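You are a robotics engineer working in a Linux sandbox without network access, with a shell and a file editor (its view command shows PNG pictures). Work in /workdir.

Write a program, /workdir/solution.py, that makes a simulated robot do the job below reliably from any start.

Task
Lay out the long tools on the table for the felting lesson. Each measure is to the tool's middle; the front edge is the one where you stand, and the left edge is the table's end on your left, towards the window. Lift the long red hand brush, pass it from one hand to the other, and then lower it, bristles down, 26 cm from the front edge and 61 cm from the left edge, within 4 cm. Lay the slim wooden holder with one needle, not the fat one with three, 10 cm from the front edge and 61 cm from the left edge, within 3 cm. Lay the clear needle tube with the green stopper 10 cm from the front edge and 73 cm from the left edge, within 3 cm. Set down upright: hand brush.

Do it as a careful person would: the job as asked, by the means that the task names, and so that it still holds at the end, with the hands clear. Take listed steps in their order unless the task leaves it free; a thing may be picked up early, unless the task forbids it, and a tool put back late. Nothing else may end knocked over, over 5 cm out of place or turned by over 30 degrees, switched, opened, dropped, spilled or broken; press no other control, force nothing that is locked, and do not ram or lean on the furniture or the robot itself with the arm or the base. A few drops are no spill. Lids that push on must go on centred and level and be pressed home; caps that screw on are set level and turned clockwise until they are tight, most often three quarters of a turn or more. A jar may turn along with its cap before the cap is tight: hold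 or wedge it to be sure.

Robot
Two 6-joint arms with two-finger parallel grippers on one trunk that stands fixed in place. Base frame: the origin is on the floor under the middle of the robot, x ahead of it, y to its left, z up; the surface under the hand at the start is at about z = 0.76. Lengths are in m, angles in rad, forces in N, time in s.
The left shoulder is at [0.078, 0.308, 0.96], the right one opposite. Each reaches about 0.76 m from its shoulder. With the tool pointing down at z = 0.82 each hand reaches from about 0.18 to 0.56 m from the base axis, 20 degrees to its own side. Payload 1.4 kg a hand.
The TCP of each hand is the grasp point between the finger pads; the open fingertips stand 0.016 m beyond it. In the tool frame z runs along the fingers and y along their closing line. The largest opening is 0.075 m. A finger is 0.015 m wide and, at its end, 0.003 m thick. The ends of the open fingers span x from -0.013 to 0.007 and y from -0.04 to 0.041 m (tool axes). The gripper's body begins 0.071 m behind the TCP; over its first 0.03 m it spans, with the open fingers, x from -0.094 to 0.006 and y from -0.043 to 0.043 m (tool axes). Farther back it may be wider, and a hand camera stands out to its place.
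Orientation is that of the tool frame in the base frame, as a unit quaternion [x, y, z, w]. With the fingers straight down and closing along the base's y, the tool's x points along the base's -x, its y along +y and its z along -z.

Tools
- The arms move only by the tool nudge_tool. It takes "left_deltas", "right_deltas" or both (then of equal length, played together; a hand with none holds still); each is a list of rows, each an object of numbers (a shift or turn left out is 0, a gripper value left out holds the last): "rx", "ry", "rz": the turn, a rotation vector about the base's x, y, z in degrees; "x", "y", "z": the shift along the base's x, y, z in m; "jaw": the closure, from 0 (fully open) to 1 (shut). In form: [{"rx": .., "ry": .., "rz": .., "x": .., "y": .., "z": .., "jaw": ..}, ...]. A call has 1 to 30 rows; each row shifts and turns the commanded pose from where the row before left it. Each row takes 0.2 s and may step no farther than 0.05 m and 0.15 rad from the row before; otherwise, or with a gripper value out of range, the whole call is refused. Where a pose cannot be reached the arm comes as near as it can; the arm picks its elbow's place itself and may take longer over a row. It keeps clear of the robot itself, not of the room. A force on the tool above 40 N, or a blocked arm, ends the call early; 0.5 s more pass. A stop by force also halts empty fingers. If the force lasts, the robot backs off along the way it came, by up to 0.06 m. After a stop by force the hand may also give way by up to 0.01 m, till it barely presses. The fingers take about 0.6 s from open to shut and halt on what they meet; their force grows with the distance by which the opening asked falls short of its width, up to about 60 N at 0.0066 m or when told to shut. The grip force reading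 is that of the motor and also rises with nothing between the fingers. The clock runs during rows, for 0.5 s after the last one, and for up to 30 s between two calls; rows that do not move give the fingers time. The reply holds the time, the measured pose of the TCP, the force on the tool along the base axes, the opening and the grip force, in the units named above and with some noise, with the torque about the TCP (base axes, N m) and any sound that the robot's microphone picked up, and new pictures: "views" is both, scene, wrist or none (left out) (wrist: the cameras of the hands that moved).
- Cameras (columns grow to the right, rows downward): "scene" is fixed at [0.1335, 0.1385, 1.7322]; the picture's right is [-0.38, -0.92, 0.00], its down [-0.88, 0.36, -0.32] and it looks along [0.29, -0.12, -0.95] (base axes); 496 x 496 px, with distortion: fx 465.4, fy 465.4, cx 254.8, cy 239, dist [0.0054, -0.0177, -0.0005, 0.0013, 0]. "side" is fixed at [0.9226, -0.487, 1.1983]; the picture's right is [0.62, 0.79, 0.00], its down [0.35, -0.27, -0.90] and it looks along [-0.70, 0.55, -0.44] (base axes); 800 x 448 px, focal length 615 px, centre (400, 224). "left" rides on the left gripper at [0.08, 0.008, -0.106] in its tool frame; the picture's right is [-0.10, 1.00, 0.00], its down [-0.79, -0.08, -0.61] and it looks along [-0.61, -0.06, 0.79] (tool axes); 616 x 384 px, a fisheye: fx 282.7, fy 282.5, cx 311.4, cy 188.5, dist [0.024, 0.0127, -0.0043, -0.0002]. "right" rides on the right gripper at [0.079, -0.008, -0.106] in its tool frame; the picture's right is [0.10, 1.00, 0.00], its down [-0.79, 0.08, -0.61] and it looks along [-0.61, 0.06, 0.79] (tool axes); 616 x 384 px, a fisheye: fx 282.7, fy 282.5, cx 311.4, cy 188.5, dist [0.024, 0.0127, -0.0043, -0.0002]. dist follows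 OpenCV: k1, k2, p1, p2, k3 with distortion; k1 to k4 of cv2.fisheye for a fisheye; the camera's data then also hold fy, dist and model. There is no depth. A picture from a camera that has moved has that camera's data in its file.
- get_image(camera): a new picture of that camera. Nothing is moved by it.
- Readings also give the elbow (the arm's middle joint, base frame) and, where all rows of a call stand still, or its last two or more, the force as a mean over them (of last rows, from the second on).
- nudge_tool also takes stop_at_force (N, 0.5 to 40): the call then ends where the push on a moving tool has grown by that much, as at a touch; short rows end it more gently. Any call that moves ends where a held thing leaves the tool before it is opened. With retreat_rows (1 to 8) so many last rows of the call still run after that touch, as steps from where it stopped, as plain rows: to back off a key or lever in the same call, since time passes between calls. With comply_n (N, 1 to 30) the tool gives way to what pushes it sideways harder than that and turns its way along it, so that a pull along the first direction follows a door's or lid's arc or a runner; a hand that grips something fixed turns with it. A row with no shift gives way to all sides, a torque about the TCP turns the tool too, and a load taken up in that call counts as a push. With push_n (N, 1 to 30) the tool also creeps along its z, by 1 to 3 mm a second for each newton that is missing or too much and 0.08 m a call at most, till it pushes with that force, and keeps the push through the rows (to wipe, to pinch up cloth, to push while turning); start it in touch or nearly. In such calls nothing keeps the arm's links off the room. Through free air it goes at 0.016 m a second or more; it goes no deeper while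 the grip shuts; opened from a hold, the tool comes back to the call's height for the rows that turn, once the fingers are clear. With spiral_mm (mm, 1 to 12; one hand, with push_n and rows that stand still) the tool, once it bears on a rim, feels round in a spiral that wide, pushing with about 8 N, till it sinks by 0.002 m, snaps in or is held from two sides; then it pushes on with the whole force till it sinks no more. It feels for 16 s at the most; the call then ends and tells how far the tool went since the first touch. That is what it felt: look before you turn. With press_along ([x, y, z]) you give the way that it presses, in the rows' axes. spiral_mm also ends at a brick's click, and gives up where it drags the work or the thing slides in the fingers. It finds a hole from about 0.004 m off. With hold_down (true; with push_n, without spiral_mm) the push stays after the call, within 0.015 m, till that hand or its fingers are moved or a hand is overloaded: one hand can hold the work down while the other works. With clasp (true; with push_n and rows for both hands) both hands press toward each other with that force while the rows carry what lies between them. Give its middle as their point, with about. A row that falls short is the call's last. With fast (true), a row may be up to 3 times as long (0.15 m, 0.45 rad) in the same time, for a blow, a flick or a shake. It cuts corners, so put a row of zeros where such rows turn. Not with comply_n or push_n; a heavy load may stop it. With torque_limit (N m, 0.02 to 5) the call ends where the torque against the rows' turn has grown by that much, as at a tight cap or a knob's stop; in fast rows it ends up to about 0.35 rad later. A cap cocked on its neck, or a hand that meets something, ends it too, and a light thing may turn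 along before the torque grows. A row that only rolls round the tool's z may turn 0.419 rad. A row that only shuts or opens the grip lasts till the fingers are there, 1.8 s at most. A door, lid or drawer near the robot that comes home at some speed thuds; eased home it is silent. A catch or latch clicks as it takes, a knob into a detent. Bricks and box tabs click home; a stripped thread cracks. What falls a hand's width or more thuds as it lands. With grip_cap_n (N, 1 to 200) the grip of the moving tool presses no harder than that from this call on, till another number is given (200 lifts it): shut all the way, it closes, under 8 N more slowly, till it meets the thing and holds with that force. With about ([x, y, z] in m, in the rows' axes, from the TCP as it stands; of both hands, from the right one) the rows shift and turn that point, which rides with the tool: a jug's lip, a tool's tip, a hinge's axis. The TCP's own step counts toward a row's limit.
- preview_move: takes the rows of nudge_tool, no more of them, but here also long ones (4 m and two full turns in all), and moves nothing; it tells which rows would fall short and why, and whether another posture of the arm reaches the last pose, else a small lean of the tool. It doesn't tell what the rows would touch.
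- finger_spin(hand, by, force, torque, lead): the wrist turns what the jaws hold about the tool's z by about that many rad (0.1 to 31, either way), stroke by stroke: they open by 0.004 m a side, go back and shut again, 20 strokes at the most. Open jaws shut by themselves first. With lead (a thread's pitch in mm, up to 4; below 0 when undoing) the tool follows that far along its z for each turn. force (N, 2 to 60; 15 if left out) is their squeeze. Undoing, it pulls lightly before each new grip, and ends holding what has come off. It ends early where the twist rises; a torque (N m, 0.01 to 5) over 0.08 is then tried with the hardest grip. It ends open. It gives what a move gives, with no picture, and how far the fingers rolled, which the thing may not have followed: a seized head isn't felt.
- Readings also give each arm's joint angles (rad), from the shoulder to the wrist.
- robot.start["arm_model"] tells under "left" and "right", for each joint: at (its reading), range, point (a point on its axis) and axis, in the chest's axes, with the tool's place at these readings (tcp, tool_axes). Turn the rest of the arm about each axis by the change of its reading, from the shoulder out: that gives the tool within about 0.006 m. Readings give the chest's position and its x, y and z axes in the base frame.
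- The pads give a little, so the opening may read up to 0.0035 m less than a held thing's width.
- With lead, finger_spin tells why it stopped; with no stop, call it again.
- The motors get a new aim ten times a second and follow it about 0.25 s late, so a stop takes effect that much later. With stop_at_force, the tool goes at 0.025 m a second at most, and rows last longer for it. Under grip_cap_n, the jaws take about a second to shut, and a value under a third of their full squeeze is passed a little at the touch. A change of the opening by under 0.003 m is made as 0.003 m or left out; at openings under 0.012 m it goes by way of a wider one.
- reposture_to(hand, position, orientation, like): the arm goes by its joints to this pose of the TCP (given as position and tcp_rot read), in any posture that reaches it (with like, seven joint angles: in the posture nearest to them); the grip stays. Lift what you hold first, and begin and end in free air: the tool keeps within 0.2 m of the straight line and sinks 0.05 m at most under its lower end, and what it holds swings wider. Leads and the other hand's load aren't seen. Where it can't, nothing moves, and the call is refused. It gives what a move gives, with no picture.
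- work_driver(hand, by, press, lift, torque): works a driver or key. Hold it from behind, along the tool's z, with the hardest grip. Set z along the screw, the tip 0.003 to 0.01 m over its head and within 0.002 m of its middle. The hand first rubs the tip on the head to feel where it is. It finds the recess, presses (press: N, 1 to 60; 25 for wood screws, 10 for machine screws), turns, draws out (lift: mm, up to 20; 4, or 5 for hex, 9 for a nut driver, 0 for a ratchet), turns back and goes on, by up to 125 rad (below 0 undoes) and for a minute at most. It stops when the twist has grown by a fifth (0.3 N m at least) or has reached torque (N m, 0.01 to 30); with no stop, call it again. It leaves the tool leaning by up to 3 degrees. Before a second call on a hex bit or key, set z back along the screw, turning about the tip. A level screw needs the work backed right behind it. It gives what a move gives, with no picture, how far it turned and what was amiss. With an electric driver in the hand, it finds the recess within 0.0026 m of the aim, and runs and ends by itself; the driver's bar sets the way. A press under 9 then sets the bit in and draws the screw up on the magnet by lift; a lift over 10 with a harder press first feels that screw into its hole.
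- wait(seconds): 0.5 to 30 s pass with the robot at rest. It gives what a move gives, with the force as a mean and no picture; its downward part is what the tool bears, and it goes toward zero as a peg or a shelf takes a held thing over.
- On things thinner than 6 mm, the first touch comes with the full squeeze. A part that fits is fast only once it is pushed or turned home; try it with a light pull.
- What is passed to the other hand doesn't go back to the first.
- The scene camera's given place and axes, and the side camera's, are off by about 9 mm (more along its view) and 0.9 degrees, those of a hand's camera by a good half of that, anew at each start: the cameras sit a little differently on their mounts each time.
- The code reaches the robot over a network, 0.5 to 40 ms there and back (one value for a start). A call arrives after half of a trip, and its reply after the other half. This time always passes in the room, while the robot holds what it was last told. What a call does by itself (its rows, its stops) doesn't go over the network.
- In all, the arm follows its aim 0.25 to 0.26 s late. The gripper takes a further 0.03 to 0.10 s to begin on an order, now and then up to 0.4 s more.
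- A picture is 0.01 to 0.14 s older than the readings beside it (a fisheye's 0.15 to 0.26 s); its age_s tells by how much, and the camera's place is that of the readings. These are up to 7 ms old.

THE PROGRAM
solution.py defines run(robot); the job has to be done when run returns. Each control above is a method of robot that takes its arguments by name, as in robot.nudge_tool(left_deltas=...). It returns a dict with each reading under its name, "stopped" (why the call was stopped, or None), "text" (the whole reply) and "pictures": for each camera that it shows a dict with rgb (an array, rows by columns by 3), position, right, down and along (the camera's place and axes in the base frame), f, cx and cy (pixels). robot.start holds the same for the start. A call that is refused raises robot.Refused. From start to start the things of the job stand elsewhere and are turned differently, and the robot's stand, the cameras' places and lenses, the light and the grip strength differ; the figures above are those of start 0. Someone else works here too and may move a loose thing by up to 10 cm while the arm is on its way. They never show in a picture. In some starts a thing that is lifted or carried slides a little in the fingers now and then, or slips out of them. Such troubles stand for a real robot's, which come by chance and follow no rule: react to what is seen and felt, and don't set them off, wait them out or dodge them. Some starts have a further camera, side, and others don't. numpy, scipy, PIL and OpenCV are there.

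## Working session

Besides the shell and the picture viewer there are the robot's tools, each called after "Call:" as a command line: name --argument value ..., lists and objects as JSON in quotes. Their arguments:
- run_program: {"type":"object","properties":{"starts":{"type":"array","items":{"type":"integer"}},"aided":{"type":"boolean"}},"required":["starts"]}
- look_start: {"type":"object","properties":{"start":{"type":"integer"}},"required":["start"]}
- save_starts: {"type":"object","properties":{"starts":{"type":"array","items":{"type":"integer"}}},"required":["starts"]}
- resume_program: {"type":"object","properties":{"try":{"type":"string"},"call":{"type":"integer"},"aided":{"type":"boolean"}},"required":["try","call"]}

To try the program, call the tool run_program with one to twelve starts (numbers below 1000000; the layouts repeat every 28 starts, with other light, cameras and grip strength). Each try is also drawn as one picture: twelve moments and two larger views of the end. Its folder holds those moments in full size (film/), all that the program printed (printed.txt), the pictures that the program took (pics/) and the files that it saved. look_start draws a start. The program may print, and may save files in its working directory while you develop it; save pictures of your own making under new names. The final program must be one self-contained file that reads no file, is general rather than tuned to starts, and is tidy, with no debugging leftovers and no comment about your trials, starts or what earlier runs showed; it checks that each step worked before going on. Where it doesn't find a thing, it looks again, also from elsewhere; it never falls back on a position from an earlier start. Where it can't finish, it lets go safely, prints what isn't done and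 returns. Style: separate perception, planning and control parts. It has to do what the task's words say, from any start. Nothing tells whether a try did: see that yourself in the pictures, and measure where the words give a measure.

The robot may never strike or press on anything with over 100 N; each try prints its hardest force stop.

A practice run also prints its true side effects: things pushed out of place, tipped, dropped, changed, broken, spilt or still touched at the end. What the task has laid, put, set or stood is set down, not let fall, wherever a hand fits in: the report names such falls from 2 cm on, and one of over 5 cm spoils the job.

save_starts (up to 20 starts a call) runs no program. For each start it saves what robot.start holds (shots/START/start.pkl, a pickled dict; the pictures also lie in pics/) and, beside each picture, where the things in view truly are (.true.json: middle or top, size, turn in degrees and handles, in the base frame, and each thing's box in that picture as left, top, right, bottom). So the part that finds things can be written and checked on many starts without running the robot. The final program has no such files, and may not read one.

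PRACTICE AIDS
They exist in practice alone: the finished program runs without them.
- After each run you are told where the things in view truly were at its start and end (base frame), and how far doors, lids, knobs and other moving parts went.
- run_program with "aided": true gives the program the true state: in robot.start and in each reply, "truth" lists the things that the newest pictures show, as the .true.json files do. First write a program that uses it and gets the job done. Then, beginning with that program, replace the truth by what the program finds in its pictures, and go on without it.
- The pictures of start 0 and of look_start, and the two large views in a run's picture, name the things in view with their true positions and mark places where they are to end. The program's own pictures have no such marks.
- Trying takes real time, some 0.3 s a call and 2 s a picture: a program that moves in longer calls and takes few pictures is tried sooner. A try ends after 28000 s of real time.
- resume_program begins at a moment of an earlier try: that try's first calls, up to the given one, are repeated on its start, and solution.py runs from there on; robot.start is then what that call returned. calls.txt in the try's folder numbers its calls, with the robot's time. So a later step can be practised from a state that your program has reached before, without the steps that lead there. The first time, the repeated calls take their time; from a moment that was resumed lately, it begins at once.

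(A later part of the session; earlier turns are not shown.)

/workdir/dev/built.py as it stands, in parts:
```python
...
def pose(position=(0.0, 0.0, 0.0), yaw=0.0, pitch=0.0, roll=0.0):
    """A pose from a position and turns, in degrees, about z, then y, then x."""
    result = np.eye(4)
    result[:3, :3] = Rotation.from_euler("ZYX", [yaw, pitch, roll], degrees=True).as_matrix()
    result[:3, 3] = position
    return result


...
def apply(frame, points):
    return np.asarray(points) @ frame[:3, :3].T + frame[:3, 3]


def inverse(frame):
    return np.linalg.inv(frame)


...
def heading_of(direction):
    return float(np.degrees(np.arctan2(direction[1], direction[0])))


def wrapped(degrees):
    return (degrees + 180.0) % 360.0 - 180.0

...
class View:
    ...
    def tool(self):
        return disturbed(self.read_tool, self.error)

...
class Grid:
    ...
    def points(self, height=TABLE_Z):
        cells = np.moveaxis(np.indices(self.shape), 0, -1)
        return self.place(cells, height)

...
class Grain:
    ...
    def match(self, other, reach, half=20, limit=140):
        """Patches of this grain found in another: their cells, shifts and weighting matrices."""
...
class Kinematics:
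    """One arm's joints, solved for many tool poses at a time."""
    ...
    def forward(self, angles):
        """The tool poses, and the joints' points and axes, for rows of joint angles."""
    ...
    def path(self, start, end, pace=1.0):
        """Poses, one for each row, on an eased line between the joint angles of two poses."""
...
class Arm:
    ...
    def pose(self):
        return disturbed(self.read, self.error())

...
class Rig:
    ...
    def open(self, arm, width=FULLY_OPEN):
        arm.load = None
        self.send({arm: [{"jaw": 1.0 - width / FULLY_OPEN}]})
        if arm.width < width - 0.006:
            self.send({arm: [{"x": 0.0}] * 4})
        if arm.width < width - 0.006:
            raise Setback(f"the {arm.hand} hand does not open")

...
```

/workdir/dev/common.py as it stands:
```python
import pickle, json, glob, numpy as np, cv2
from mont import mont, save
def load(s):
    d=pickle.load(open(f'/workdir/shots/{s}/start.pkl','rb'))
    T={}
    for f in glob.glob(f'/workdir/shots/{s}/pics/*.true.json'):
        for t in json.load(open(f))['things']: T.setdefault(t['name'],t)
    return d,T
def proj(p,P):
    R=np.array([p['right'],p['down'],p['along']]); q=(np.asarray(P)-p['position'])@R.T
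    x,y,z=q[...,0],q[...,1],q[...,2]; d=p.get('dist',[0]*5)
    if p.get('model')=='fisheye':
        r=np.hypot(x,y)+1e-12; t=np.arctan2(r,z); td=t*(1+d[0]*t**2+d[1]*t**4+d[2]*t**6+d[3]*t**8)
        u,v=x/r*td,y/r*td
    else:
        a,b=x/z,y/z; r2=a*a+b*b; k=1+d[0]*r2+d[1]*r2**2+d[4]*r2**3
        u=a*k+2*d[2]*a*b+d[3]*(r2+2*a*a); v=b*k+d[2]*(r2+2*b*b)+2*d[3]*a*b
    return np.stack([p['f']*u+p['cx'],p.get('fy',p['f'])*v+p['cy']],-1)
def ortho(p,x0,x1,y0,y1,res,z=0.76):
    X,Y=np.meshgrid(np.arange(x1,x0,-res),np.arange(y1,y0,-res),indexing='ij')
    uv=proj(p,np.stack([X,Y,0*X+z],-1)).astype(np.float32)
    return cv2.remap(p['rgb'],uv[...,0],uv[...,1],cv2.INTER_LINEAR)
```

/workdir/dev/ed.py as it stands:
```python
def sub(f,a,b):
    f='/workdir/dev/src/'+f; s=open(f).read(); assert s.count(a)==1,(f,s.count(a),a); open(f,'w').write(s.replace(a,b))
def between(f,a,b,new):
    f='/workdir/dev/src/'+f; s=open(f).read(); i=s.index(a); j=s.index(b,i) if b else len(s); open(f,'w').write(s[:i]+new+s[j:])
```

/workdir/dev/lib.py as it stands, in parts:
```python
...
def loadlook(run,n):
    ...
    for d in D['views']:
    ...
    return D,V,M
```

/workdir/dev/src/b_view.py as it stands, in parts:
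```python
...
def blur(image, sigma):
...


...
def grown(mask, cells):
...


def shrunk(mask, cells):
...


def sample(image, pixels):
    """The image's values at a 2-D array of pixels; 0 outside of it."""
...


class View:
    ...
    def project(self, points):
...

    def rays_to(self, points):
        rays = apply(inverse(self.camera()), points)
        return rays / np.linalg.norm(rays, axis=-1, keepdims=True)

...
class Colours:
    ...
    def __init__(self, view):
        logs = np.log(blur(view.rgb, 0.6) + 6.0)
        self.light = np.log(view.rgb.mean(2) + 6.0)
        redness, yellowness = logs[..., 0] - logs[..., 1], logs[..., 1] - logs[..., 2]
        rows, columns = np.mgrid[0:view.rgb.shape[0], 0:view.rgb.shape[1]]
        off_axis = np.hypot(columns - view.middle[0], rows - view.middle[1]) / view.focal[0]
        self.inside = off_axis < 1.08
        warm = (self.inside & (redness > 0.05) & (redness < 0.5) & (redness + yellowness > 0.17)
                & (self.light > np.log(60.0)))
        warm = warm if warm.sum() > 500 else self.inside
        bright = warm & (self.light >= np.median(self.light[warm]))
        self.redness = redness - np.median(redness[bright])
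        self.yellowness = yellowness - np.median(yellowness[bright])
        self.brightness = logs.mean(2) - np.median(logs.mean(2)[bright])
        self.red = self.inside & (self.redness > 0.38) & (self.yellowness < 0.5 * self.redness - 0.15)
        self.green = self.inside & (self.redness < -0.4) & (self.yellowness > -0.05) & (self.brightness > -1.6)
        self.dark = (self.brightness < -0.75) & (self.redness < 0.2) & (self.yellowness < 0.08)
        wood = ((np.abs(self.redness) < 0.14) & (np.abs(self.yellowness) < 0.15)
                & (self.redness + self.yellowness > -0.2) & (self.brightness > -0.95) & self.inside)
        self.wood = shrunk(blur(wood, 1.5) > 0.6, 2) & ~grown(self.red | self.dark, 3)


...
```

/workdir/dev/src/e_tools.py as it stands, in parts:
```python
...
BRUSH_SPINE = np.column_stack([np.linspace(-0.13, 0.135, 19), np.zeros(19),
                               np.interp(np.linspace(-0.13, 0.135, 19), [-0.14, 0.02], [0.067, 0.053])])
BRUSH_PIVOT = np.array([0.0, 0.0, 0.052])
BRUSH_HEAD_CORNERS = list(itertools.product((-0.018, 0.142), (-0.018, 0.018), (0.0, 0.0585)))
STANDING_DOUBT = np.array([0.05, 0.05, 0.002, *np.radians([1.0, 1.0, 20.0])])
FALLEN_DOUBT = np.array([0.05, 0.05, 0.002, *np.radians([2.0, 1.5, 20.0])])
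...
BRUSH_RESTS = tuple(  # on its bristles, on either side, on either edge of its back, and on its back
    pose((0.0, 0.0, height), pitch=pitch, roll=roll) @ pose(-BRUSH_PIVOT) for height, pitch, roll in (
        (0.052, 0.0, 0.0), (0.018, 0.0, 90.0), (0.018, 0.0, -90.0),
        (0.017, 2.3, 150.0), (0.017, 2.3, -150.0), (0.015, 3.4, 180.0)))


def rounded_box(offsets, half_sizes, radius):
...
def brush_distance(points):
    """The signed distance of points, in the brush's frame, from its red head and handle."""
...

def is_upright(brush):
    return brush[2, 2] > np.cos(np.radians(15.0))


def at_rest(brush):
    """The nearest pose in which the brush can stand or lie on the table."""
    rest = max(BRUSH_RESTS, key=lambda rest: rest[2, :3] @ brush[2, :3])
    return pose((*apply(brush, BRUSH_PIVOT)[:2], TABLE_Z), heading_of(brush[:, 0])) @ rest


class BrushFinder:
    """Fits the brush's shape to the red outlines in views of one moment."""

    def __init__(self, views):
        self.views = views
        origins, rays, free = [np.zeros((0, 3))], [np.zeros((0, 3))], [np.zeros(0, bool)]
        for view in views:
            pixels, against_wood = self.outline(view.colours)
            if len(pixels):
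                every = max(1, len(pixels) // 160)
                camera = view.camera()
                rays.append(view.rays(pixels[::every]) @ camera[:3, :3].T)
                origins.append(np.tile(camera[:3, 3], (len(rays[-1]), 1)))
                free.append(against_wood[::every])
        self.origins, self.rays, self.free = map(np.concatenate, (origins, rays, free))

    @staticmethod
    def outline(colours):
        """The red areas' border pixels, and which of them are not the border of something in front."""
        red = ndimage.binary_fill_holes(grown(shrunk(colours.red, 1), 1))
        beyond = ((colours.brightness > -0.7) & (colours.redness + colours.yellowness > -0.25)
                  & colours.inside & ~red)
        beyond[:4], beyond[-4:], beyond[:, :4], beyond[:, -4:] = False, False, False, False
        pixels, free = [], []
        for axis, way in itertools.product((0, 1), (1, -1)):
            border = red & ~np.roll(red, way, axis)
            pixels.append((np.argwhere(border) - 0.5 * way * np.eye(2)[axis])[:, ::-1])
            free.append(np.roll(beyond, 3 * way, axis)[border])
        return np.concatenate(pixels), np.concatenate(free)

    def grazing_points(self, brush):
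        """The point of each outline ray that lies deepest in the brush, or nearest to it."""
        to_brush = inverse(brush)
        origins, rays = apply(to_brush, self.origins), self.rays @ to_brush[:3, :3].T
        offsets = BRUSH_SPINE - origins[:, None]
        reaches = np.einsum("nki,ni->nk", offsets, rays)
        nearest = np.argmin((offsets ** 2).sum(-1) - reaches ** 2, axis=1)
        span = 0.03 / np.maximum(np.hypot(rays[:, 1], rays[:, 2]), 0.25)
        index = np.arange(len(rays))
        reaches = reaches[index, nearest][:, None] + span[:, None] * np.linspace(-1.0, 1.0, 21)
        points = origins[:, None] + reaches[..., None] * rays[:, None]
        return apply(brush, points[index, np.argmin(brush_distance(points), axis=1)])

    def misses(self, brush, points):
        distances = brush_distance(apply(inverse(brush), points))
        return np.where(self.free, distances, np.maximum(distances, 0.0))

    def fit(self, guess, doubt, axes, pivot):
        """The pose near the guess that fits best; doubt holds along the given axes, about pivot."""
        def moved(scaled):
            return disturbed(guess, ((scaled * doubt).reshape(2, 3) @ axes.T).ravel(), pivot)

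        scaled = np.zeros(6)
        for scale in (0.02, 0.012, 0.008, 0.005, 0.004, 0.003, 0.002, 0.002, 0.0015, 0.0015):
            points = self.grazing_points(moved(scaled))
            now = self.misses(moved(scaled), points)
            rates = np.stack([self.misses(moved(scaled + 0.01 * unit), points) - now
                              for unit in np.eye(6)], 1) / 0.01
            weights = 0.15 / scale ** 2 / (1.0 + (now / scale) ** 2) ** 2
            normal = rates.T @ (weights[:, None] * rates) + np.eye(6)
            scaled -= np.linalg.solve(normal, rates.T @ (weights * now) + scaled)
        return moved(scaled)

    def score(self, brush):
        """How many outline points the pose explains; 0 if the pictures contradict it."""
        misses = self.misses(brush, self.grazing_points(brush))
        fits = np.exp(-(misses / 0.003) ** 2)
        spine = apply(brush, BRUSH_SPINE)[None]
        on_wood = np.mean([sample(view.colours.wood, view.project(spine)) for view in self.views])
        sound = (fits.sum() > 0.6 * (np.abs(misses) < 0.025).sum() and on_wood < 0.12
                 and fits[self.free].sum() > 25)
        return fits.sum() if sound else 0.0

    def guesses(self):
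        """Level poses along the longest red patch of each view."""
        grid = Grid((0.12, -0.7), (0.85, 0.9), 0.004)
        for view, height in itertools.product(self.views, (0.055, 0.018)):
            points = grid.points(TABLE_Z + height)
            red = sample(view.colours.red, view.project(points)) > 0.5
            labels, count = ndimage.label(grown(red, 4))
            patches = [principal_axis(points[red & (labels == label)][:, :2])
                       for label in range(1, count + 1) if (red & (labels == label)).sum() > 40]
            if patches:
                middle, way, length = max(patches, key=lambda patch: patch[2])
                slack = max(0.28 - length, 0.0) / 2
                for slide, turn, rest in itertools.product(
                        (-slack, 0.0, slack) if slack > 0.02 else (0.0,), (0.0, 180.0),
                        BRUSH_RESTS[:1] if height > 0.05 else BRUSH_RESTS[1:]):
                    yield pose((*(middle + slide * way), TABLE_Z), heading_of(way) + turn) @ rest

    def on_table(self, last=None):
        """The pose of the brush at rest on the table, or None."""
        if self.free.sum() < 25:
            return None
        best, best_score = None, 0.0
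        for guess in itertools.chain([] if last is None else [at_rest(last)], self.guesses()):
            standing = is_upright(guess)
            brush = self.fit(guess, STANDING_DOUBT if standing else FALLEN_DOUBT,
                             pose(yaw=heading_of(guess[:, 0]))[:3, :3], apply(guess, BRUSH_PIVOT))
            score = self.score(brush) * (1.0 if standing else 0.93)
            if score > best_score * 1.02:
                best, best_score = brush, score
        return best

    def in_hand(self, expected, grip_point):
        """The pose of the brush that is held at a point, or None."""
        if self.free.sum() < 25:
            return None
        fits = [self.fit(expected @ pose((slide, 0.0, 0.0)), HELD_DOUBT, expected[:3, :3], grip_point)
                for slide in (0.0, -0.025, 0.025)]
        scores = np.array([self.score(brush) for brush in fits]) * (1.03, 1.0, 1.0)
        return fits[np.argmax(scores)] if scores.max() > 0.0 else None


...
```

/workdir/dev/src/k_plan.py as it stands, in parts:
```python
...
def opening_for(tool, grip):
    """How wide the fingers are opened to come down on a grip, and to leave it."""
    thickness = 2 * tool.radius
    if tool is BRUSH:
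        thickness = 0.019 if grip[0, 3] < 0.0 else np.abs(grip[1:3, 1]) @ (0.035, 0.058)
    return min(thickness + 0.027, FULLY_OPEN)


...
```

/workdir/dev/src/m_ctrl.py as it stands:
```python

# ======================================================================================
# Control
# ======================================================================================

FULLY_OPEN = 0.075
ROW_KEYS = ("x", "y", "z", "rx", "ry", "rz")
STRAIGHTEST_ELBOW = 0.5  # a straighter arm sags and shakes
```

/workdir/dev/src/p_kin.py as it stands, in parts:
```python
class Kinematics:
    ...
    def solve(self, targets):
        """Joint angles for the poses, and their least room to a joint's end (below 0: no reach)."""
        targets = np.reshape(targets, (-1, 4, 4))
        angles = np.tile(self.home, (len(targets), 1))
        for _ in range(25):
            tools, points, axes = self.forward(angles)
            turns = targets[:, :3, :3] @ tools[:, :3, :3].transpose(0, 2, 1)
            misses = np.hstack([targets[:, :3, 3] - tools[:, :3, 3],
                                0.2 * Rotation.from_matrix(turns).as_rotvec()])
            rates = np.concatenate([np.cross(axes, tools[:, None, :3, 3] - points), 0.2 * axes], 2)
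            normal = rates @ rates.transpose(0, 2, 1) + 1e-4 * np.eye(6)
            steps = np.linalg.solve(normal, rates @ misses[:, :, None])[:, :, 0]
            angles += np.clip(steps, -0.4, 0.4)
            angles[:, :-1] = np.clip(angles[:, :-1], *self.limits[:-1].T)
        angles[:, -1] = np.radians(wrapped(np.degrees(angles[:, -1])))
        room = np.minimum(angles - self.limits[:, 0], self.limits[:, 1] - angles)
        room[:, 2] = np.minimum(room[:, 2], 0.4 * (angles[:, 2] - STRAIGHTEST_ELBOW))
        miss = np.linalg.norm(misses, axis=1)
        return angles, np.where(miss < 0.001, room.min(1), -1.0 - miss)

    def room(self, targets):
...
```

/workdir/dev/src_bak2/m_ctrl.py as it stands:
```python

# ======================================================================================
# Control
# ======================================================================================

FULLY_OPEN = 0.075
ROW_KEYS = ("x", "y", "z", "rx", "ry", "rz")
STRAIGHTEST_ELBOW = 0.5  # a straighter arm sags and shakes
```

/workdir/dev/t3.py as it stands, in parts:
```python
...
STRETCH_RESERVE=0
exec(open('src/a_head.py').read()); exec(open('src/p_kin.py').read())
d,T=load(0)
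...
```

View /workdir/dev/m1.png

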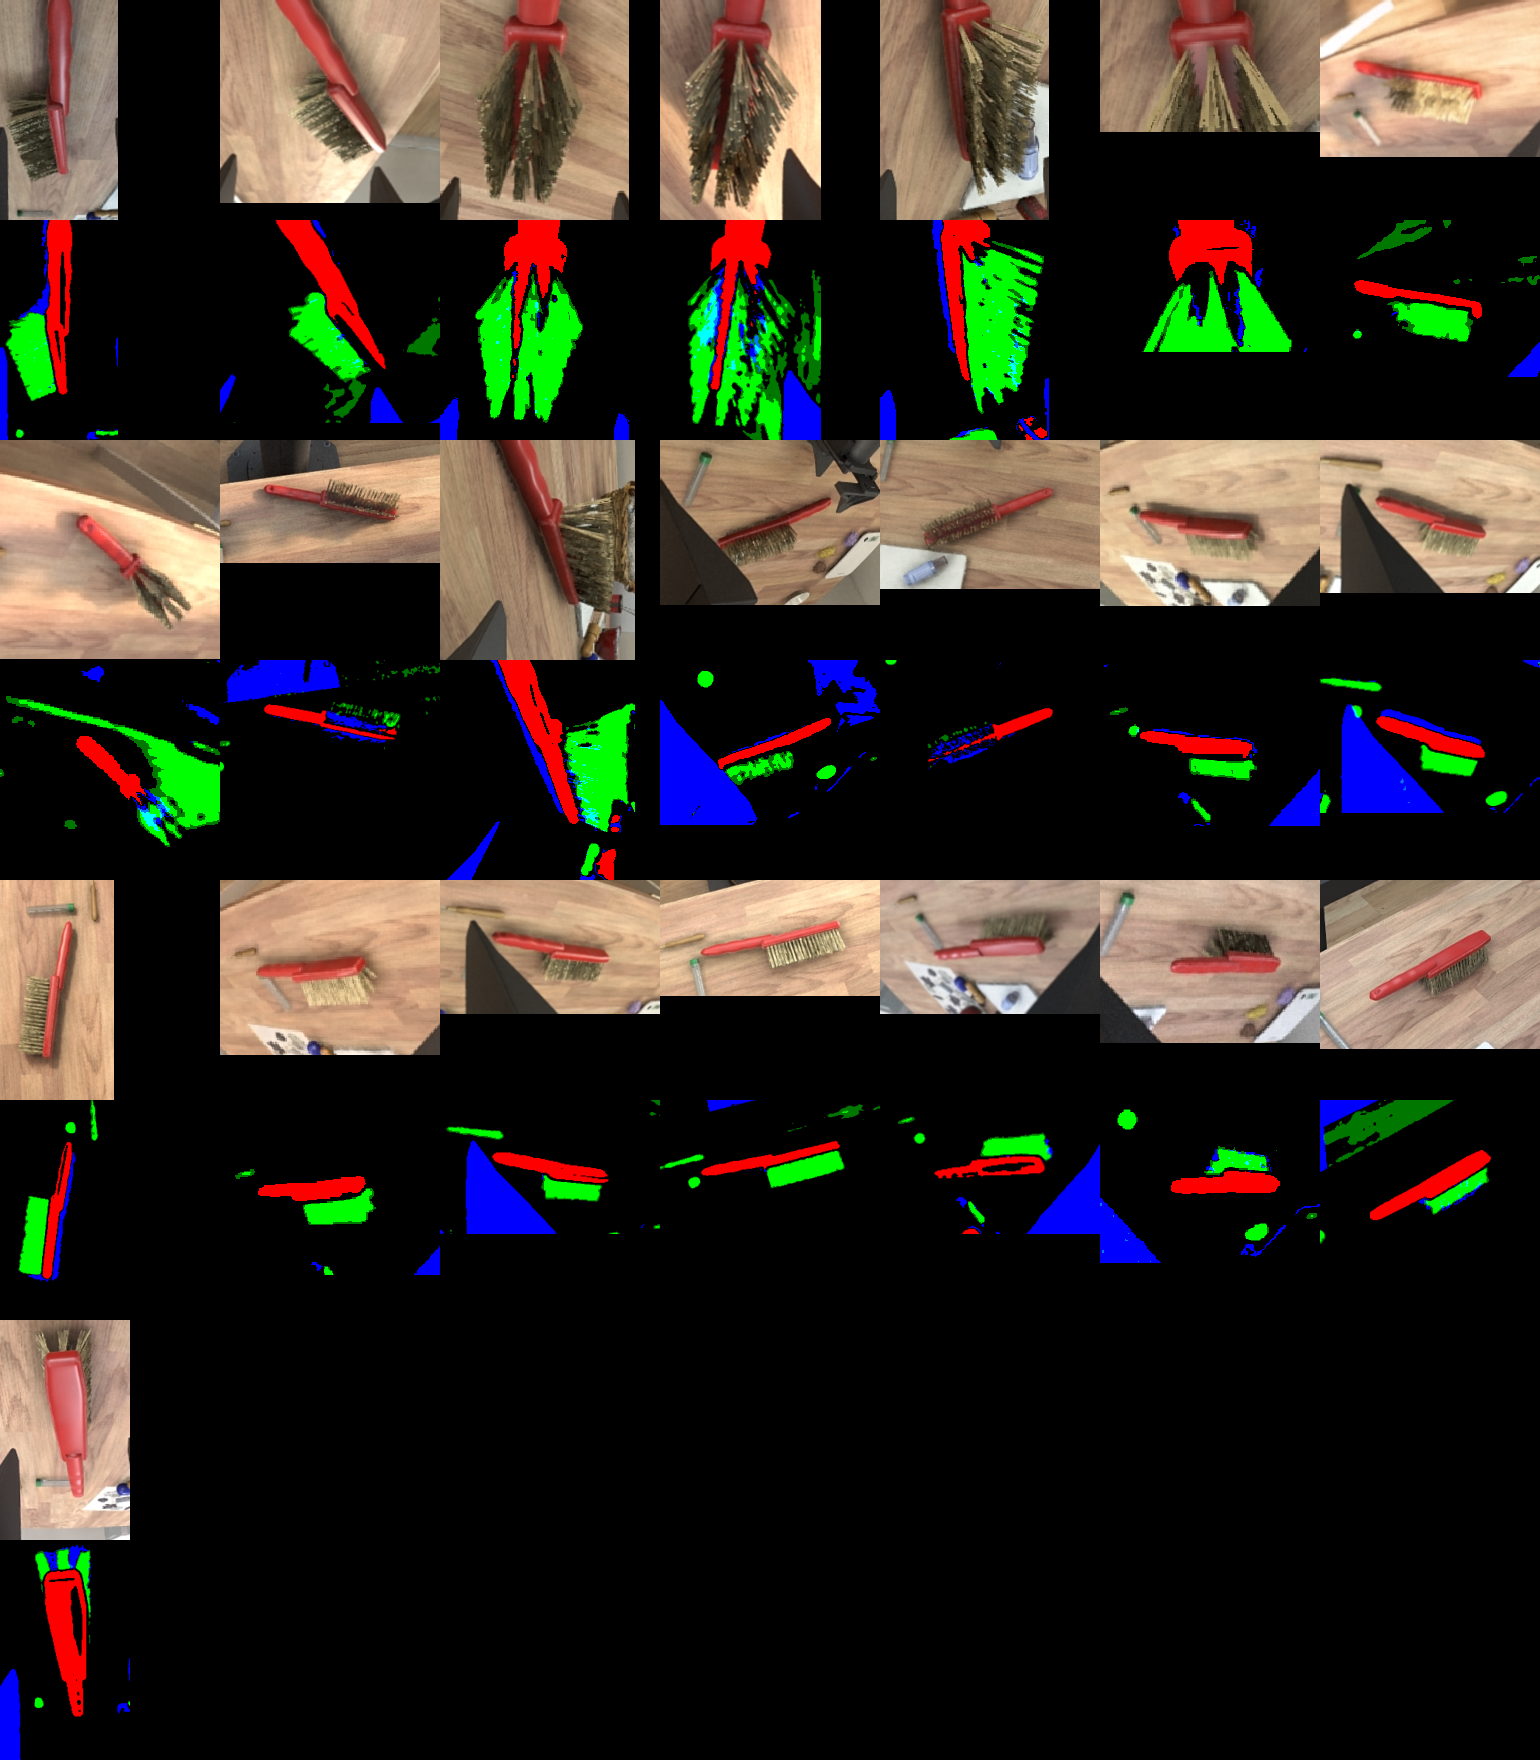

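```bash
cd /workdir/dev; cat > t25.py <<'E'
from lib import *
import sys,re,os
from multiprocessing import Pool
def cases(prefixes):
    for p in prefixes:
        for d in sorted(glob.glob(f'/workdir/runs/{p}*')):
            for l in open(d+'/dev.txt'):
                m=re.match(r'\[\s*(\d+).*find hand brush.*TRUE\((\d+)\)',l)
                if m and m[1]==m[2]: yield os.path.basename(d),int(m[1])
def one(c):
    D,V,M=loadlook(*c); t=D['truth']['hand brush']; centre=apply(D['F'],t['centre'])
    t0=time.time(); B=BrushFinder(V).on_table(D['places'].get('hand brush') if 'last' in sys.argv else None); dt=time.time()-t0
    if B is None: return c,len(V),t['tilt'],None,dt
    pts=apply(B,BRUSH_HEAD_CORNERS+[(-0.14,0,0.075)]); tilt=np.degrees(np.arccos(B[2,2]))
    mid=apply(B,(0,0,0.039))
    return c,len(V),t['tilt'],(np.linalg.norm((mid-centre)[:2]),wrapped(heading_of(B[:,0])-t['yaw']),tilt-t['tilt']),dt
if __name__=='__main__':
    C=list(cases([a for a in sys.argv[1:] if a!='last']))
    with Pool(2) as p: R=p.map(one,C)
    bad=0
    for c,n,tilt,e,dt in R:
        if e is None or e[0]>0.012 or abs(e[1])>4 or abs(e[2])>10: bad+=1; print(c,n,tilt,None if e is None else np.round([e[0]*1000,e[1],e[2]],1))
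    E=np.array([np.abs(e) for *_,e,dt in R if e is not None]); print('bad',bad,'of',len(R),'median',np.median(E,0)*[1000,1,1],'time',np.mean([r[-1] for r in R]))
E
export OMP_NUM_THREADS=1; python t25.py 016 017 | tail -60
```

```text
('016_start15', 14) 1 90 [ 43.6 172.9 -90. ]
('016_start15', 44) 1 150 [  23.8  177.4 -150. ]
('017_start0', 61) 1 90 [ 59.8 177.3 -90. ]
('017_start0', 70) 1 90 [ 42.2 177.1 -90. ]
('017_start0', 79) 1 90 [ 42.5 177.2 -90. ]
('017_start0', 88) 1 90 [ 43.2 177.2 -90. ]
('017_start0', 97) 1 90 [ 63.3 177.3 -90. ]
('017_start0', 106) 1 90 [ 43.5 177.3 -89.9]
('017_start0', 115) 1 90 [ 66.1 177.3 -90. ]
('017_start2', 67) 1 90 [ 14.3 175.6   0.6]
('017_start2', 113) 1 177 [  4.3  -9.3 -27. ]
('017_start2', 123) 1 177 [  8.2  -0.5 -27.1]
('017_start2', 192) 3 177 [  9.5  -1.9 -27.4]
('017_start2', 195) 1 177 [ 14.6  -1.  -27.1]
('017_start2', 197) 1 177 [ 14.1  -1.5 -27. ]
('017_start5', 54) 1 90 None
('017_start5', 94) 1 90 None
('017_start5', 96) 1 90 None
('017_start6', 36) 1 177 [  72.3 -178.1 -177. ]
('017_start6', 38) 1 177 [  56.6  172.2 -177. ]
('017_start6', 47) 1 177 [ 23.8  -1.  -86.6]
('017_start6', 56) 1 177 [  6.4  -7.1 -27. ]
('017_start6', 58) 1 177 [ 22.4  -2.4 -87.3]
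('017_start6', 67) 1 177 [ 24.4  -0.9 -86.8]
('017_start6', 76) 1 177 [ 22.6  -0.7 -86.6]
('017_start6', 85) 1 177 [  69.  -177.7 -176.9]
('017_start6', 87) 1 177 [ 24.4  -1.2 -87.3]
('017_start6', 96) 1 177 [  69.  -178.1 -177. ]
('017_start6', 98) 1 177 [  84.   178.8 -177. ]
('017_start6', 107) 1 177 [  69.9 -178.6 -177. ]
('017_start6', 109) 1 177 [ 22.5  -1.3 -87.2]
('017_start7', 68) 3 177 [  8.9   1.9 -26.9]
('017_start7', 70) 1 177 None
('017_start7', 79) 1 177 None
('017_start7', 81) 1 177 None
('017_start7', 90) 1 177 None
('017_start7', 92) 1 177 None
bad 37 of 135 median [2.757 0.372 0.298] time 1.048188735820629
```

```bash
cd /workdir/dev; python - <<'E'
from ed import *
sub('b_view.py',"""        self.dark = (self""","""        self.olive = self.inside & (blur(self.yellowness - self.redness, 1.0) > 0.1) & ~self.green
        self.dark = (self""")
between('e_tools.py','class BrushFinder:','    def grazing_points','''class BrushFinder:
    """Fits the brush's shape to the red outlines, and the bristles, in views of one moment."""

    def __init__(self, views):
        self.views = views
        outlines, bristles, free, hairy = [], [], [], []
        for view in views:
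            pixels, against_table, against_bristles = self.outline(view.colours)
            every = max(1, len(pixels) // 160)
            outlines.append(view.lines_through(pixels[::every]))
            free.append(against_table[::every])
            hairy.append(against_bristles[::every])
            olive = np.argwhere(view.colours.olive & grown(view.colours.red, 40))[:, ::-1]
            bristles.append(view.lines_through(olive[::max(20, len(olive) // 60)]))
        self.outlines, self.bristles, self.free, self.hairy = map(
            np.concatenate, (outlines, bristles, free, hairy))

    @staticmethod
    def outline(colours):
        """The red areas' border pixels; which border on nothing nearer; which may on bristles."""
        red = ndimage.binary_fill_holes(grown(shrunk(colours.red, 1), 1))
        beyond = ((colours.brightness > -0.7) & (colours.redness + colours.yellowness > -0.25)
                  & colours.inside & ~red)
        beyond[:4], beyond[-4:], beyond[:, :4], beyond[:, -4:] = False, False, False, False
        near_bristles = grown(colours.olive, 7)
        pixels, free, hairy = [], [], []
        for axis, way in itertools.product((0, 1), (1, -1)):
            border = red & ~np.roll(red, way, axis)
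            pixels.append((np.argwhere(border) - 0.5 * way * np.eye(2)[axis])[:, ::-1])
            free.append(np.roll(beyond, 3 * way, axis)[border])
            hairy.append(near_bristles[border])
        return map(np.concatenate, (pixels, free, hairy))

''')
between('e_tools.py','    def grazing_points','        offsets = BRUSH_SPINE','''    def grazing_points(self, brush):
        """The point of each outline ray that lies deepest in the brush, or nearest to it."""
        origins, rays = lines_in(brush, self.outlines)
''')
between('e_tools.py','    def misses(self, brush','    def fit(','''    def misses(self, brush, points):
        """How far the outline is off the brush's; it may run inside where something hides that."""
        distances = brush_distance(apply(inverse(brush), points))
        from_below = lines_in(brush, self.outlines)[0][:, 2] < 0.0
        return np.where(self.free & ~(self.hairy & from_below), distances, np.maximum(distances, 0.0))

''')
between('e_tools.py','    def score(self, brush','    def guesses','''    def score(self, brush):
        """How many points of outline and bristles the pose explains; 0 if it is contradicted."""
        misses = self.misses(brush, self.grazing_points(brush))
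        fits = np.exp(-(misses / 0.003) ** 2)
        spine = apply(brush, BRUSH_SPINE)[None]
        on_wood = np.mean([sample(view.colours.wood & ~view.colours.olive, view.project(spine))
                           for view in self.views])
        sound = (fits.sum() > 0.6 * (np.abs(misses) < 0.025).sum() and on_wood < 0.12
                 and fits[self.free].sum() > 25)
        origins, rays = lines_in(brush, self.bristles)
        reaches = (BRISTLE_BOX[:, None] - origins) / rays
        through_bristles = reaches.min(0).max(1) < reaches.max(0).min(1)
        return fits.sum() + through_bristles.sum() if sound else 0.0

''')
sub('e_tools.py','''def is_upright(brush):''','''def lines_in(frame, lines):
    """The origins and directions, in a frame's axes, of lines given as pairs of these."""
    return apply(inverse(frame), lines[:, 0]), lines[:, 1] @ frame[:3, :3]


def is_upright(brush):''')
sub('e_tools.py','STANDING_DOUBT =','BRISTLE_BOX = np.array([(-0.02, -0.021, 0.0), (0.145, 0.021, 0.046)])\nSTANDING_DOUBT =')
sub('b_view.py','''    def rays_to(self, points):''','''    def lines_through(self, pixels):
        """The lines of sight of pixels, as pairs of an origin and a direction."""
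        camera = self.camera()
        rays = self.rays(pixels) @ camera[:3, :3].T if len(pixels) else np.zeros((0, 3))
        return np.stack([np.broadcast_to(camera[:3, 3], rays.shape), rays], 1)

    def rays_to(self, points):''')
E
export OMP_NUM_THREADS=1; python t25.py 016 017 | tail -60
```

```text
('016_start15', 44) 1 150 [  14.9   -0.5 -150. ]
('017_start5', 54) 1 90 None
('017_start5', 94) 1 90 None
('017_start5', 96) 1 90 None
('017_start6', 36) 1 177 [  6.4  -6.1 -27. ]
('017_start6', 47) 1 177 [  6.   -6.9 -26.9]
('017_start6', 56) 1 177 [  6.8  -6.2 -27. ]
('017_start6', 67) 1 177 [  6.9  -5.5 -27. ]
('017_start6', 76) 1 177 [  6.7  -6.2 -27. ]
('017_start6', 107) 1 177 [  7.   -5.5 -27.1]
('017_start7', 68) 3 177 [  8.9   1.9 -26.9]
('017_start7', 70) 1 177 [  9.5  -0.6 -26.8]
('017_start7', 79) 1 177 None
('017_start7', 81) 1 177 None
('017_start7', 90) 1 177 None
('017_start7', 92) 1 177 None
bad 16 of 135 median [2.189 0.338 0.277] time 1.1612591708147968
```

```bash
cd /workdir/dev; python - <<'E'
from ed import *
between('e_tools.py','    def on_table(self, last','    def in_hand','''    def on_table(self, last=None):
        """The pose of the brush at rest on the table, or None. In doubt it has stayed as it was."""
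        if self.free.sum() < 25:
            return None
        best, best_score = None, 0.0
        for guess, odds in itertools.chain([] if last is None else [(at_rest(last), 1.0)], self.guesses()):
            brush = self.fit(guess, STANDING_DOUBT if is_upright(guess) else FALLEN_DOUBT,
                             pose(yaw=heading_of(guess[:, 0]))[:3, :3], apply(guess, BRUSH_PIVOT))
            score = odds * self.score(brush)
            if score > best_score:
                best, best_score = brush, score
        return best

''')
sub('e_tools.py','''                for slide, turn, rest in itertools.product(
                        (-slack, 0.0, slack) if slack > 0.02 else (0.0,), (0.0, 180.0),
                        BRUSH_RESTS[:1] if height > 0.05 else BRUSH_RESTS[1:]):
                    yield pose((*(middle + slide * way), TABLE_Z), heading_of(way) + turn) @ rest
''','''                rests = list(zip(BRUSH_RESTS, REST_ODDS))
                for slide, turn, (rest, odds) in itertools.product(
                        (-slack, 0.0, slack) if slack > 0.02 else (0.0,), (0.0, 180.0),
                        rests[:1] if height > 0.05 else rests[1:]):
                    yield pose((*(middle + slide * way), TABLE_Z), heading_of(way) + turn) @ rest, odds
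''')
sub('e_tools.py','"""Level poses along the longest red patch of each view."""','"""Poses at rest along the longest red patch of each view, each with its odds."""')
sub('e_tools.py','''(0.015, 3.4, 180.0)))
''','''(0.015, 3.4, 180.0)))
REST_ODDS = (0.95, 0.9, 0.9, 0.8, 0.8, 0.9)
''')
E
export OMP_NUM_THREADS=1; python t25.py 016 017 last| tail -60;  python t25.py 016 017 | tail -60; python t25.py 013 014 last | tail
```

```text
('016_start15', 42) 3 150 [12.  -3.1 25.9]
('016_start15', 44) 1 150 [  14.9   -0.5 -150. ]
('016_start15', 51) 3 150 [11.6 -2.9 25.5]
('017_start2', 120) 3 177 [  8.3  -2.  -26.7]
('017_start2', 197) 1 177 [ 14.7  -1.5 -27. ]
('017_start7', 70) 1 177 [  9.5   0.8 -26.9]
('017_start7', 90) 1 177 [1.9 4.5 0.1]
bad 7 of 135 median [2.215 0.334 0.254] time 1.1962463608494511
('016_start15', 42) 3 150 [12.  -3.1 25.9]
('016_start15', 44) 1 150 [  14.9   -0.5 -150. ]
('016_start15', 51) 3 150 [11.6 -2.9 25.5]
('017_start2', 123) 1 177 [ 90.3 179.6  -0.4]
('017_start5', 54) 1 90 None
('017_start5', 94) 1 90 None
('017_start5', 96) 1 90 None
('017_start7', 70) 1 177 [ 1.5 -4.7 -0.1]
('017_start7', 79) 1 177 None
('017_start7', 81) 1 177 None
('017_start7', 90) 1 177 None
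('017_start7', 92) 1 177 None
bad 12 of 135 median [1.753 0.336 0.247] time 1.2170150138713696
bad 0 of 103 median [2.275 0.354 0.116] time 1.6282957502939168
```

```bash
cd /workdir/dev; python - <<'E'
from ed import *
between('e_tools.py','def at_rest(brush):','class BrushFinder','''def way_of_resting(brush):
    return int(np.argmax([rest[2, :3] @ brush[2, :3] for rest in BRUSH_RESTS]))


def at_rest(brush):
    """The nearest pose in which the brush can stand or lie on the table."""
    place = pose((*apply(brush, BRUSH_PIVOT)[:2], TABLE_Z), heading_of(brush[:, 0]))
    return place @ BRUSH_RESTS[way_of_resting(brush)]


''')
sub('e_tools.py','''                rests = list(zip(BRUSH_RESTS, REST_ODDS))
                for slide, turn, (rest, odds) in''','''                for slide, turn, rest in''')
sub('e_tools.py','rests[:1] if height > 0.05 else rests[1:]','BRUSH_RESTS[:1] if height > 0.05 else BRUSH_RESTS[1:]')
sub('e_tools.py',' @ rest, odds',' @ rest')
sub('e_tools.py',', each with its odds."""','."""')
sub('e_tools.py','''        for guess, odds in itertools.chain([] if last is None else [(at_rest(last), 1.0)], self.guesses()):
''','''        guesses = [(guess, 1.0) for guess in self.guesses()]
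        for guess, favour in guesses + ([] if last is None else [(at_rest(last), 1.08)]):
''')
sub('e_tools.py','score = odds * self.score(brush)','score = favour * REST_ODDS[way_of_resting(guess)] * self.score(brush)')
sub('e_tools.py','(0.95, 0.9, 0.9, 0.8, 0.8, 0.9)','(1.0, 0.95, 0.95, 0.87, 0.87, 0.95)')
E
export OMP_NUM_THREADS=1; python t25.py 016 017 last| tail -60
cat > t26.py <<'E'
from lib import *
import sys
for spec in sys.argv[1:]:
    run,h,n=spec.split(':'); L=pickle.load(open(f'/workdir/runs/{run}/log.pkl','rb')); d,_=load(int(run.split('start')[1])%28); K=Kinematics(d,h)
    rep=L[int(n)-1][2]; q=np.array(rep[h+'_joint angles'])[K.used]; T,P,A=K.forward(q[None])
    print(spec,q,'tcp',T[0,:3,3],'z',T[0,:3,2],'x',T[0,:3,0],'\n',P[0][2:].tolist().__repr__()[:0],P[0][2:].round(3).tolist(),A[0][3:5].round(2).tolist())
print(K.limits, K.points, K.axes, K.home, K.tool)
E
python t26.py 017_start5:left:70 017_start5:left:117 017_start5:left:120 017_start7:left:54 017_start7:left:57 017_start1:right:72 017_start2:right:58 017_start2:right:104
```

```text
('016_start15', 42) 3 150 [12.  -3.1 25.9]
('016_start15', 44) 1 150 [  14.9   -0.5 -150. ]
('016_start15', 51) 3 150 [11.6 -2.9 25.5]
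('017_start7', 70) 1 177 [ 1.5 -4.7 -0.1]
('017_start7', 90) 1 177 [1.9 4.5 0.1]
bad 5 of 135 median [2.128 0.326 0.254] time 1.2754722047735143
017_start5:left:70 [-0.065  1.068  2.119 -1.527  0.314  1.538] tcp [0.453 0.153 0.831] z [ 0.369 -0.929 -0.027] x [-0.928 -0.37   0.052] 
  [[0.311, 0.316, 1.087], [0.359, 0.319, 0.84], [0.436, 0.324, 0.872], [0.446, 0.291, 0.832]] [[-0.06, 1.0, -0.0], [0.09, 0.01, 1.0]]
017_start5:left:117 [-0.075  1.082  2.119 -1.524  0.311  1.419] tcp [0.452 0.157 0.82 ] z [ 0.375 -0.927 -0.032] x [-0.927 -0.373 -0.051] 
  [[0.312, 0.319, 1.084], [0.358, 0.322, 0.836], [0.435, 0.328, 0.867], [0.444, 0.295, 0.827]] [[-0.07, 1.0, -0.0], [0.11, 0.01, 0.99]]
017_start5:left:120 [-0.391  0.97   1.915  0.744 -0.005 -0.705] tcp [0.383 0.253 0.813] z [ 0.383 -0.924  0.004] x [-0.902 -0.375 -0.216] 
  [[0.28, 0.39, 1.109], [0.391, 0.436, 0.887], [0.391, 0.436, 0.804], [0.372, 0.391, 0.822]] [[-0.38, 0.92, 0.0], [0.82, 0.34, -0.47]]
017_start7:left:54 [ 1.031  0.885  2.204 -1.119  2.604 -1.201] tcp [0.409 0.037 0.823] z [ 0.979  0.037 -0.199] x [-0.042  0.999 -0.022] 
  [[0.175, 0.107, 1.127], [0.213, 0.045, 0.886], [0.256, -0.027, 0.893], [0.282, -0.012, 0.85]] [[0.86, 0.51, -0.0], [0.2, -0.33, 0.92]]
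017_start7:left:57 [ 1.15   0.787  2.311 -1.04   2.702 -1.108] tcp [0.362 0.035 0.836] z [ 0.98   0.026 -0.199] x [-0.03   0.999 -0.015] 
  [[0.145, 0.111, 1.146], [0.173, 0.046, 0.904], [0.208, -0.03, 0.905], [0.235, -0.012, 0.863]] [[0.91, 0.41, -0.0], [0.19, -0.43, 0.88]]
017_start1:right:72 [ 0.22   0.991  2.204 -1.415  0.614  1.408] tcp [ 0.432 -0.052  0.822] z [ 0.372  0.921 -0.12 ] x [-0.927  0.376  0.009] 
  [[0.295, -0.247, 1.105], [0.341, -0.237, 0.857], [0.419, -0.22, 0.88], [0.425, -0.189, 0.837]] [[-0.22, 0.98, 0.0], [-0.2, -0.05, -0.98]]
017_start2:right:58 [ 0.859  1.042  2.051 -1.279  2.831  1.623] tcp [ 0.485 -0.03   0.814] z [ 0.915 -0.398 -0.074] x [ 0.38   0.908 -0.178] 
  [[0.222, -0.112, 1.093], [0.269, -0.058, 0.851], [0.322, 0.004, 0.872], [0.348, -0.018, 0.831]] [[-0.76, 0.65, 0.0], [-0.16, -0.18, -0.97]]
017_start2:right:104 [ 0.274  1.121  1.494 -0.195  0.202  0.749] tcp [ 0.457 -0.013  0.813] z [-0.137  0.979 -0.151] x [-0.991 -0.136  0.017] 
  [[0.308, -0.23, 1.075], [0.477, -0.183, 0.893], [0.552, -0.162, 0.864], [0.519, -0.135, 0.832]] [[-0.27, 0.96, 0.0], [-0.72, -0.2, -0.66]]
[[-2.583  3.019]
 [-1.536  2.059]
 [ 0.035  3.054]
 [-1.536  1.536]
 [ 0.035  3.107]
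 [-2.059  2.059]] [[ 0.06  -0.3    0.919]
 [ 0.078 -0.291  0.96 ]
 [ 0.114 -0.272  1.221]
 [ 0.338 -0.157  1.233]
 [ 0.373 -0.139  1.159]
 [ 0.338 -0.157  1.124]] [[ 0.     0.     1.   ]
 [-0.457  0.889  0.   ]
 [-0.457  0.889  0.   ]
 [-0.457  0.889  0.   ]
 [-0.889 -0.457  0.006]
 [-0.008  0.003 -1.   ]] [0.475 0.157 1.606 1.385 1.565 0.47 ] [[-1.    -0.005 -0.008  0.293]
 [-0.005  1.     0.003 -0.157]
 [ 0.008  0.003 -1.     0.993]
 [ 0.     0.     0.     1.   ]]
```

View /workdir/runs/017_start5/film.png

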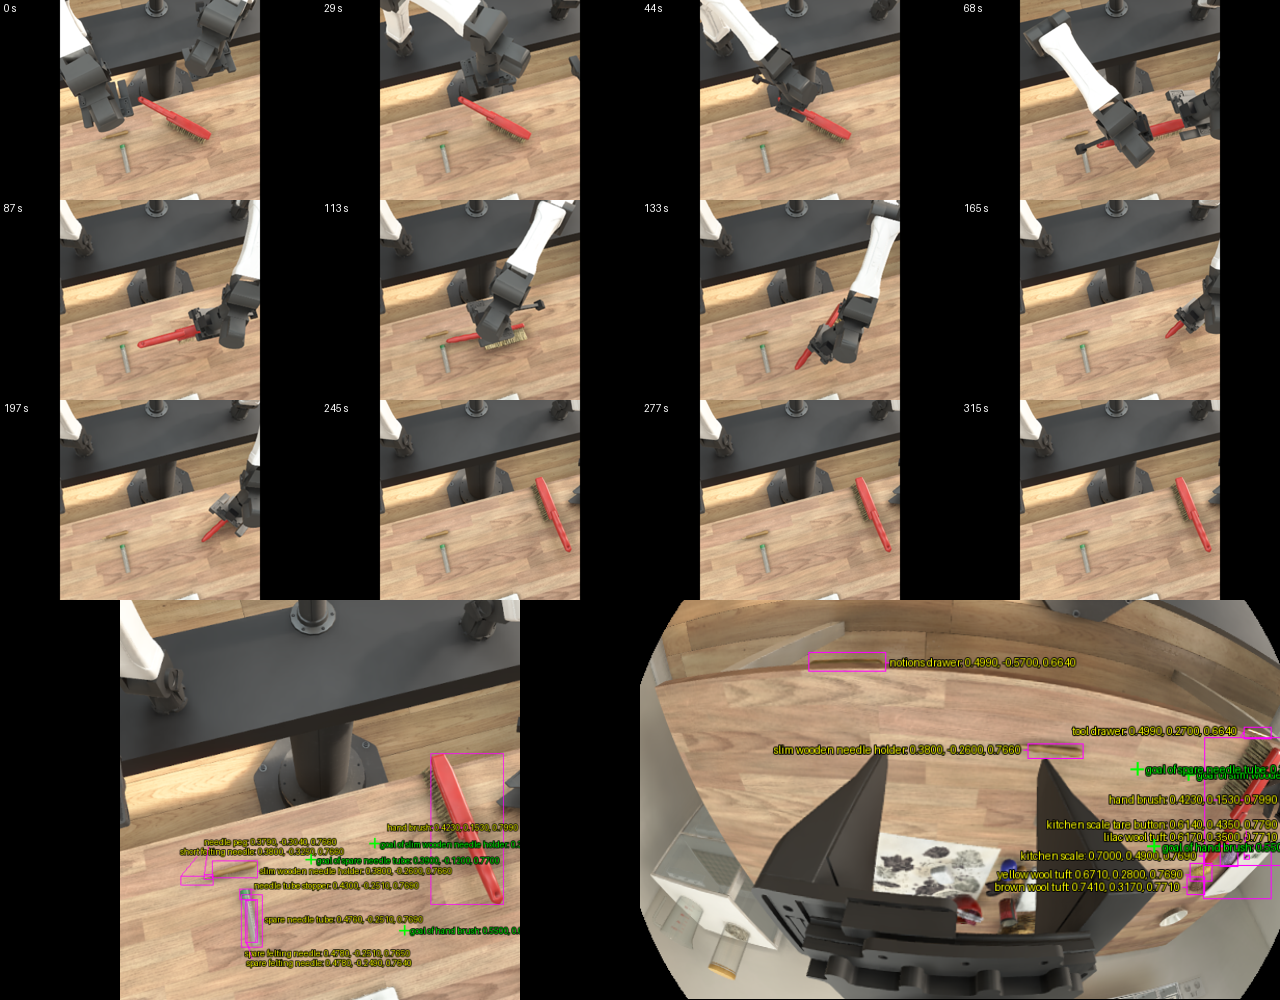

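```bash
cd /workdir/dev; python - <<'E'
from ed import *
sub('p_kin.py','''        room[:, 2] = np.minimum(room[:, 2], 0.4 * (angles[:, 2] - STRAIGHTEST_ELBOW))
        miss = np.linalg.norm(misses, axis=1)
        return angles, np.where(miss < 0.001, room.min(1), -1.0 - miss)
''','''        wrist = points[:, 3:]
        room = np.min([room.min(1), room[:, 4] - WRIST_MARGIN, 0.4 * (angles[:, 2] - STRAIGHTEST_ELBOW),
                       10.0 * (wrist[..., 2].min(1) - LOWEST_WRIST),
                       10.0 * (wrist - TRUNK_EDGE)[..., ::2].max(2).min(1)], axis=0)
        miss = np.linalg.norm(misses, axis=1)
        return angles, np.where(miss < 0.001, room, -1.0 - miss)
''')
sub('p_kin.py','and their least room to a joint\'s end (below 0: no reach)','and the least room that they leave (below 0: no reach)')
sub('m_ctrl.py','''sags and shakes
''','''sags and shakes
WRIST_MARGIN = 0.35  # near the ends of the fifth joint the wrist has to swing round
LOWEST_WRIST = TABLE_Z + 0.05
TRUNK_EDGE = np.array([0.185, 0.0, 0.98])  # the wrist stays ahead of this or above it
''')
sub('k_plan.py','''    thickness = 2 * tool.radius
    if tool is BRUSH:
''','''    thickness = 2 * tool.radius
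    if tool is BRUSH and abs(grip[2, 1]) > 0.7:
        return FULLY_OPEN
    if tool is BRUSH:
''')
E
grep -n "FULLY_OPEN" src/*.py
```

```text
src/k_plan.py:37:        return FULLY_OPEN
src/k_plan.py:40:    return min(thickness + 0.027, FULLY_OPEN)
src/m_ctrl.py:6:FULLY_OPEN = 0.075
src/q_rig.py:150:    def open(self, arm, width=FULLY_OPEN):
src/q_rig.py:152:        self.send({arm: [{"jaw": 1.0 - width / FULLY_OPEN}]})
src/s_job.py:207:                        self.rig.open(arm, min(arm.width + 0.01, FULLY_OPEN))
```

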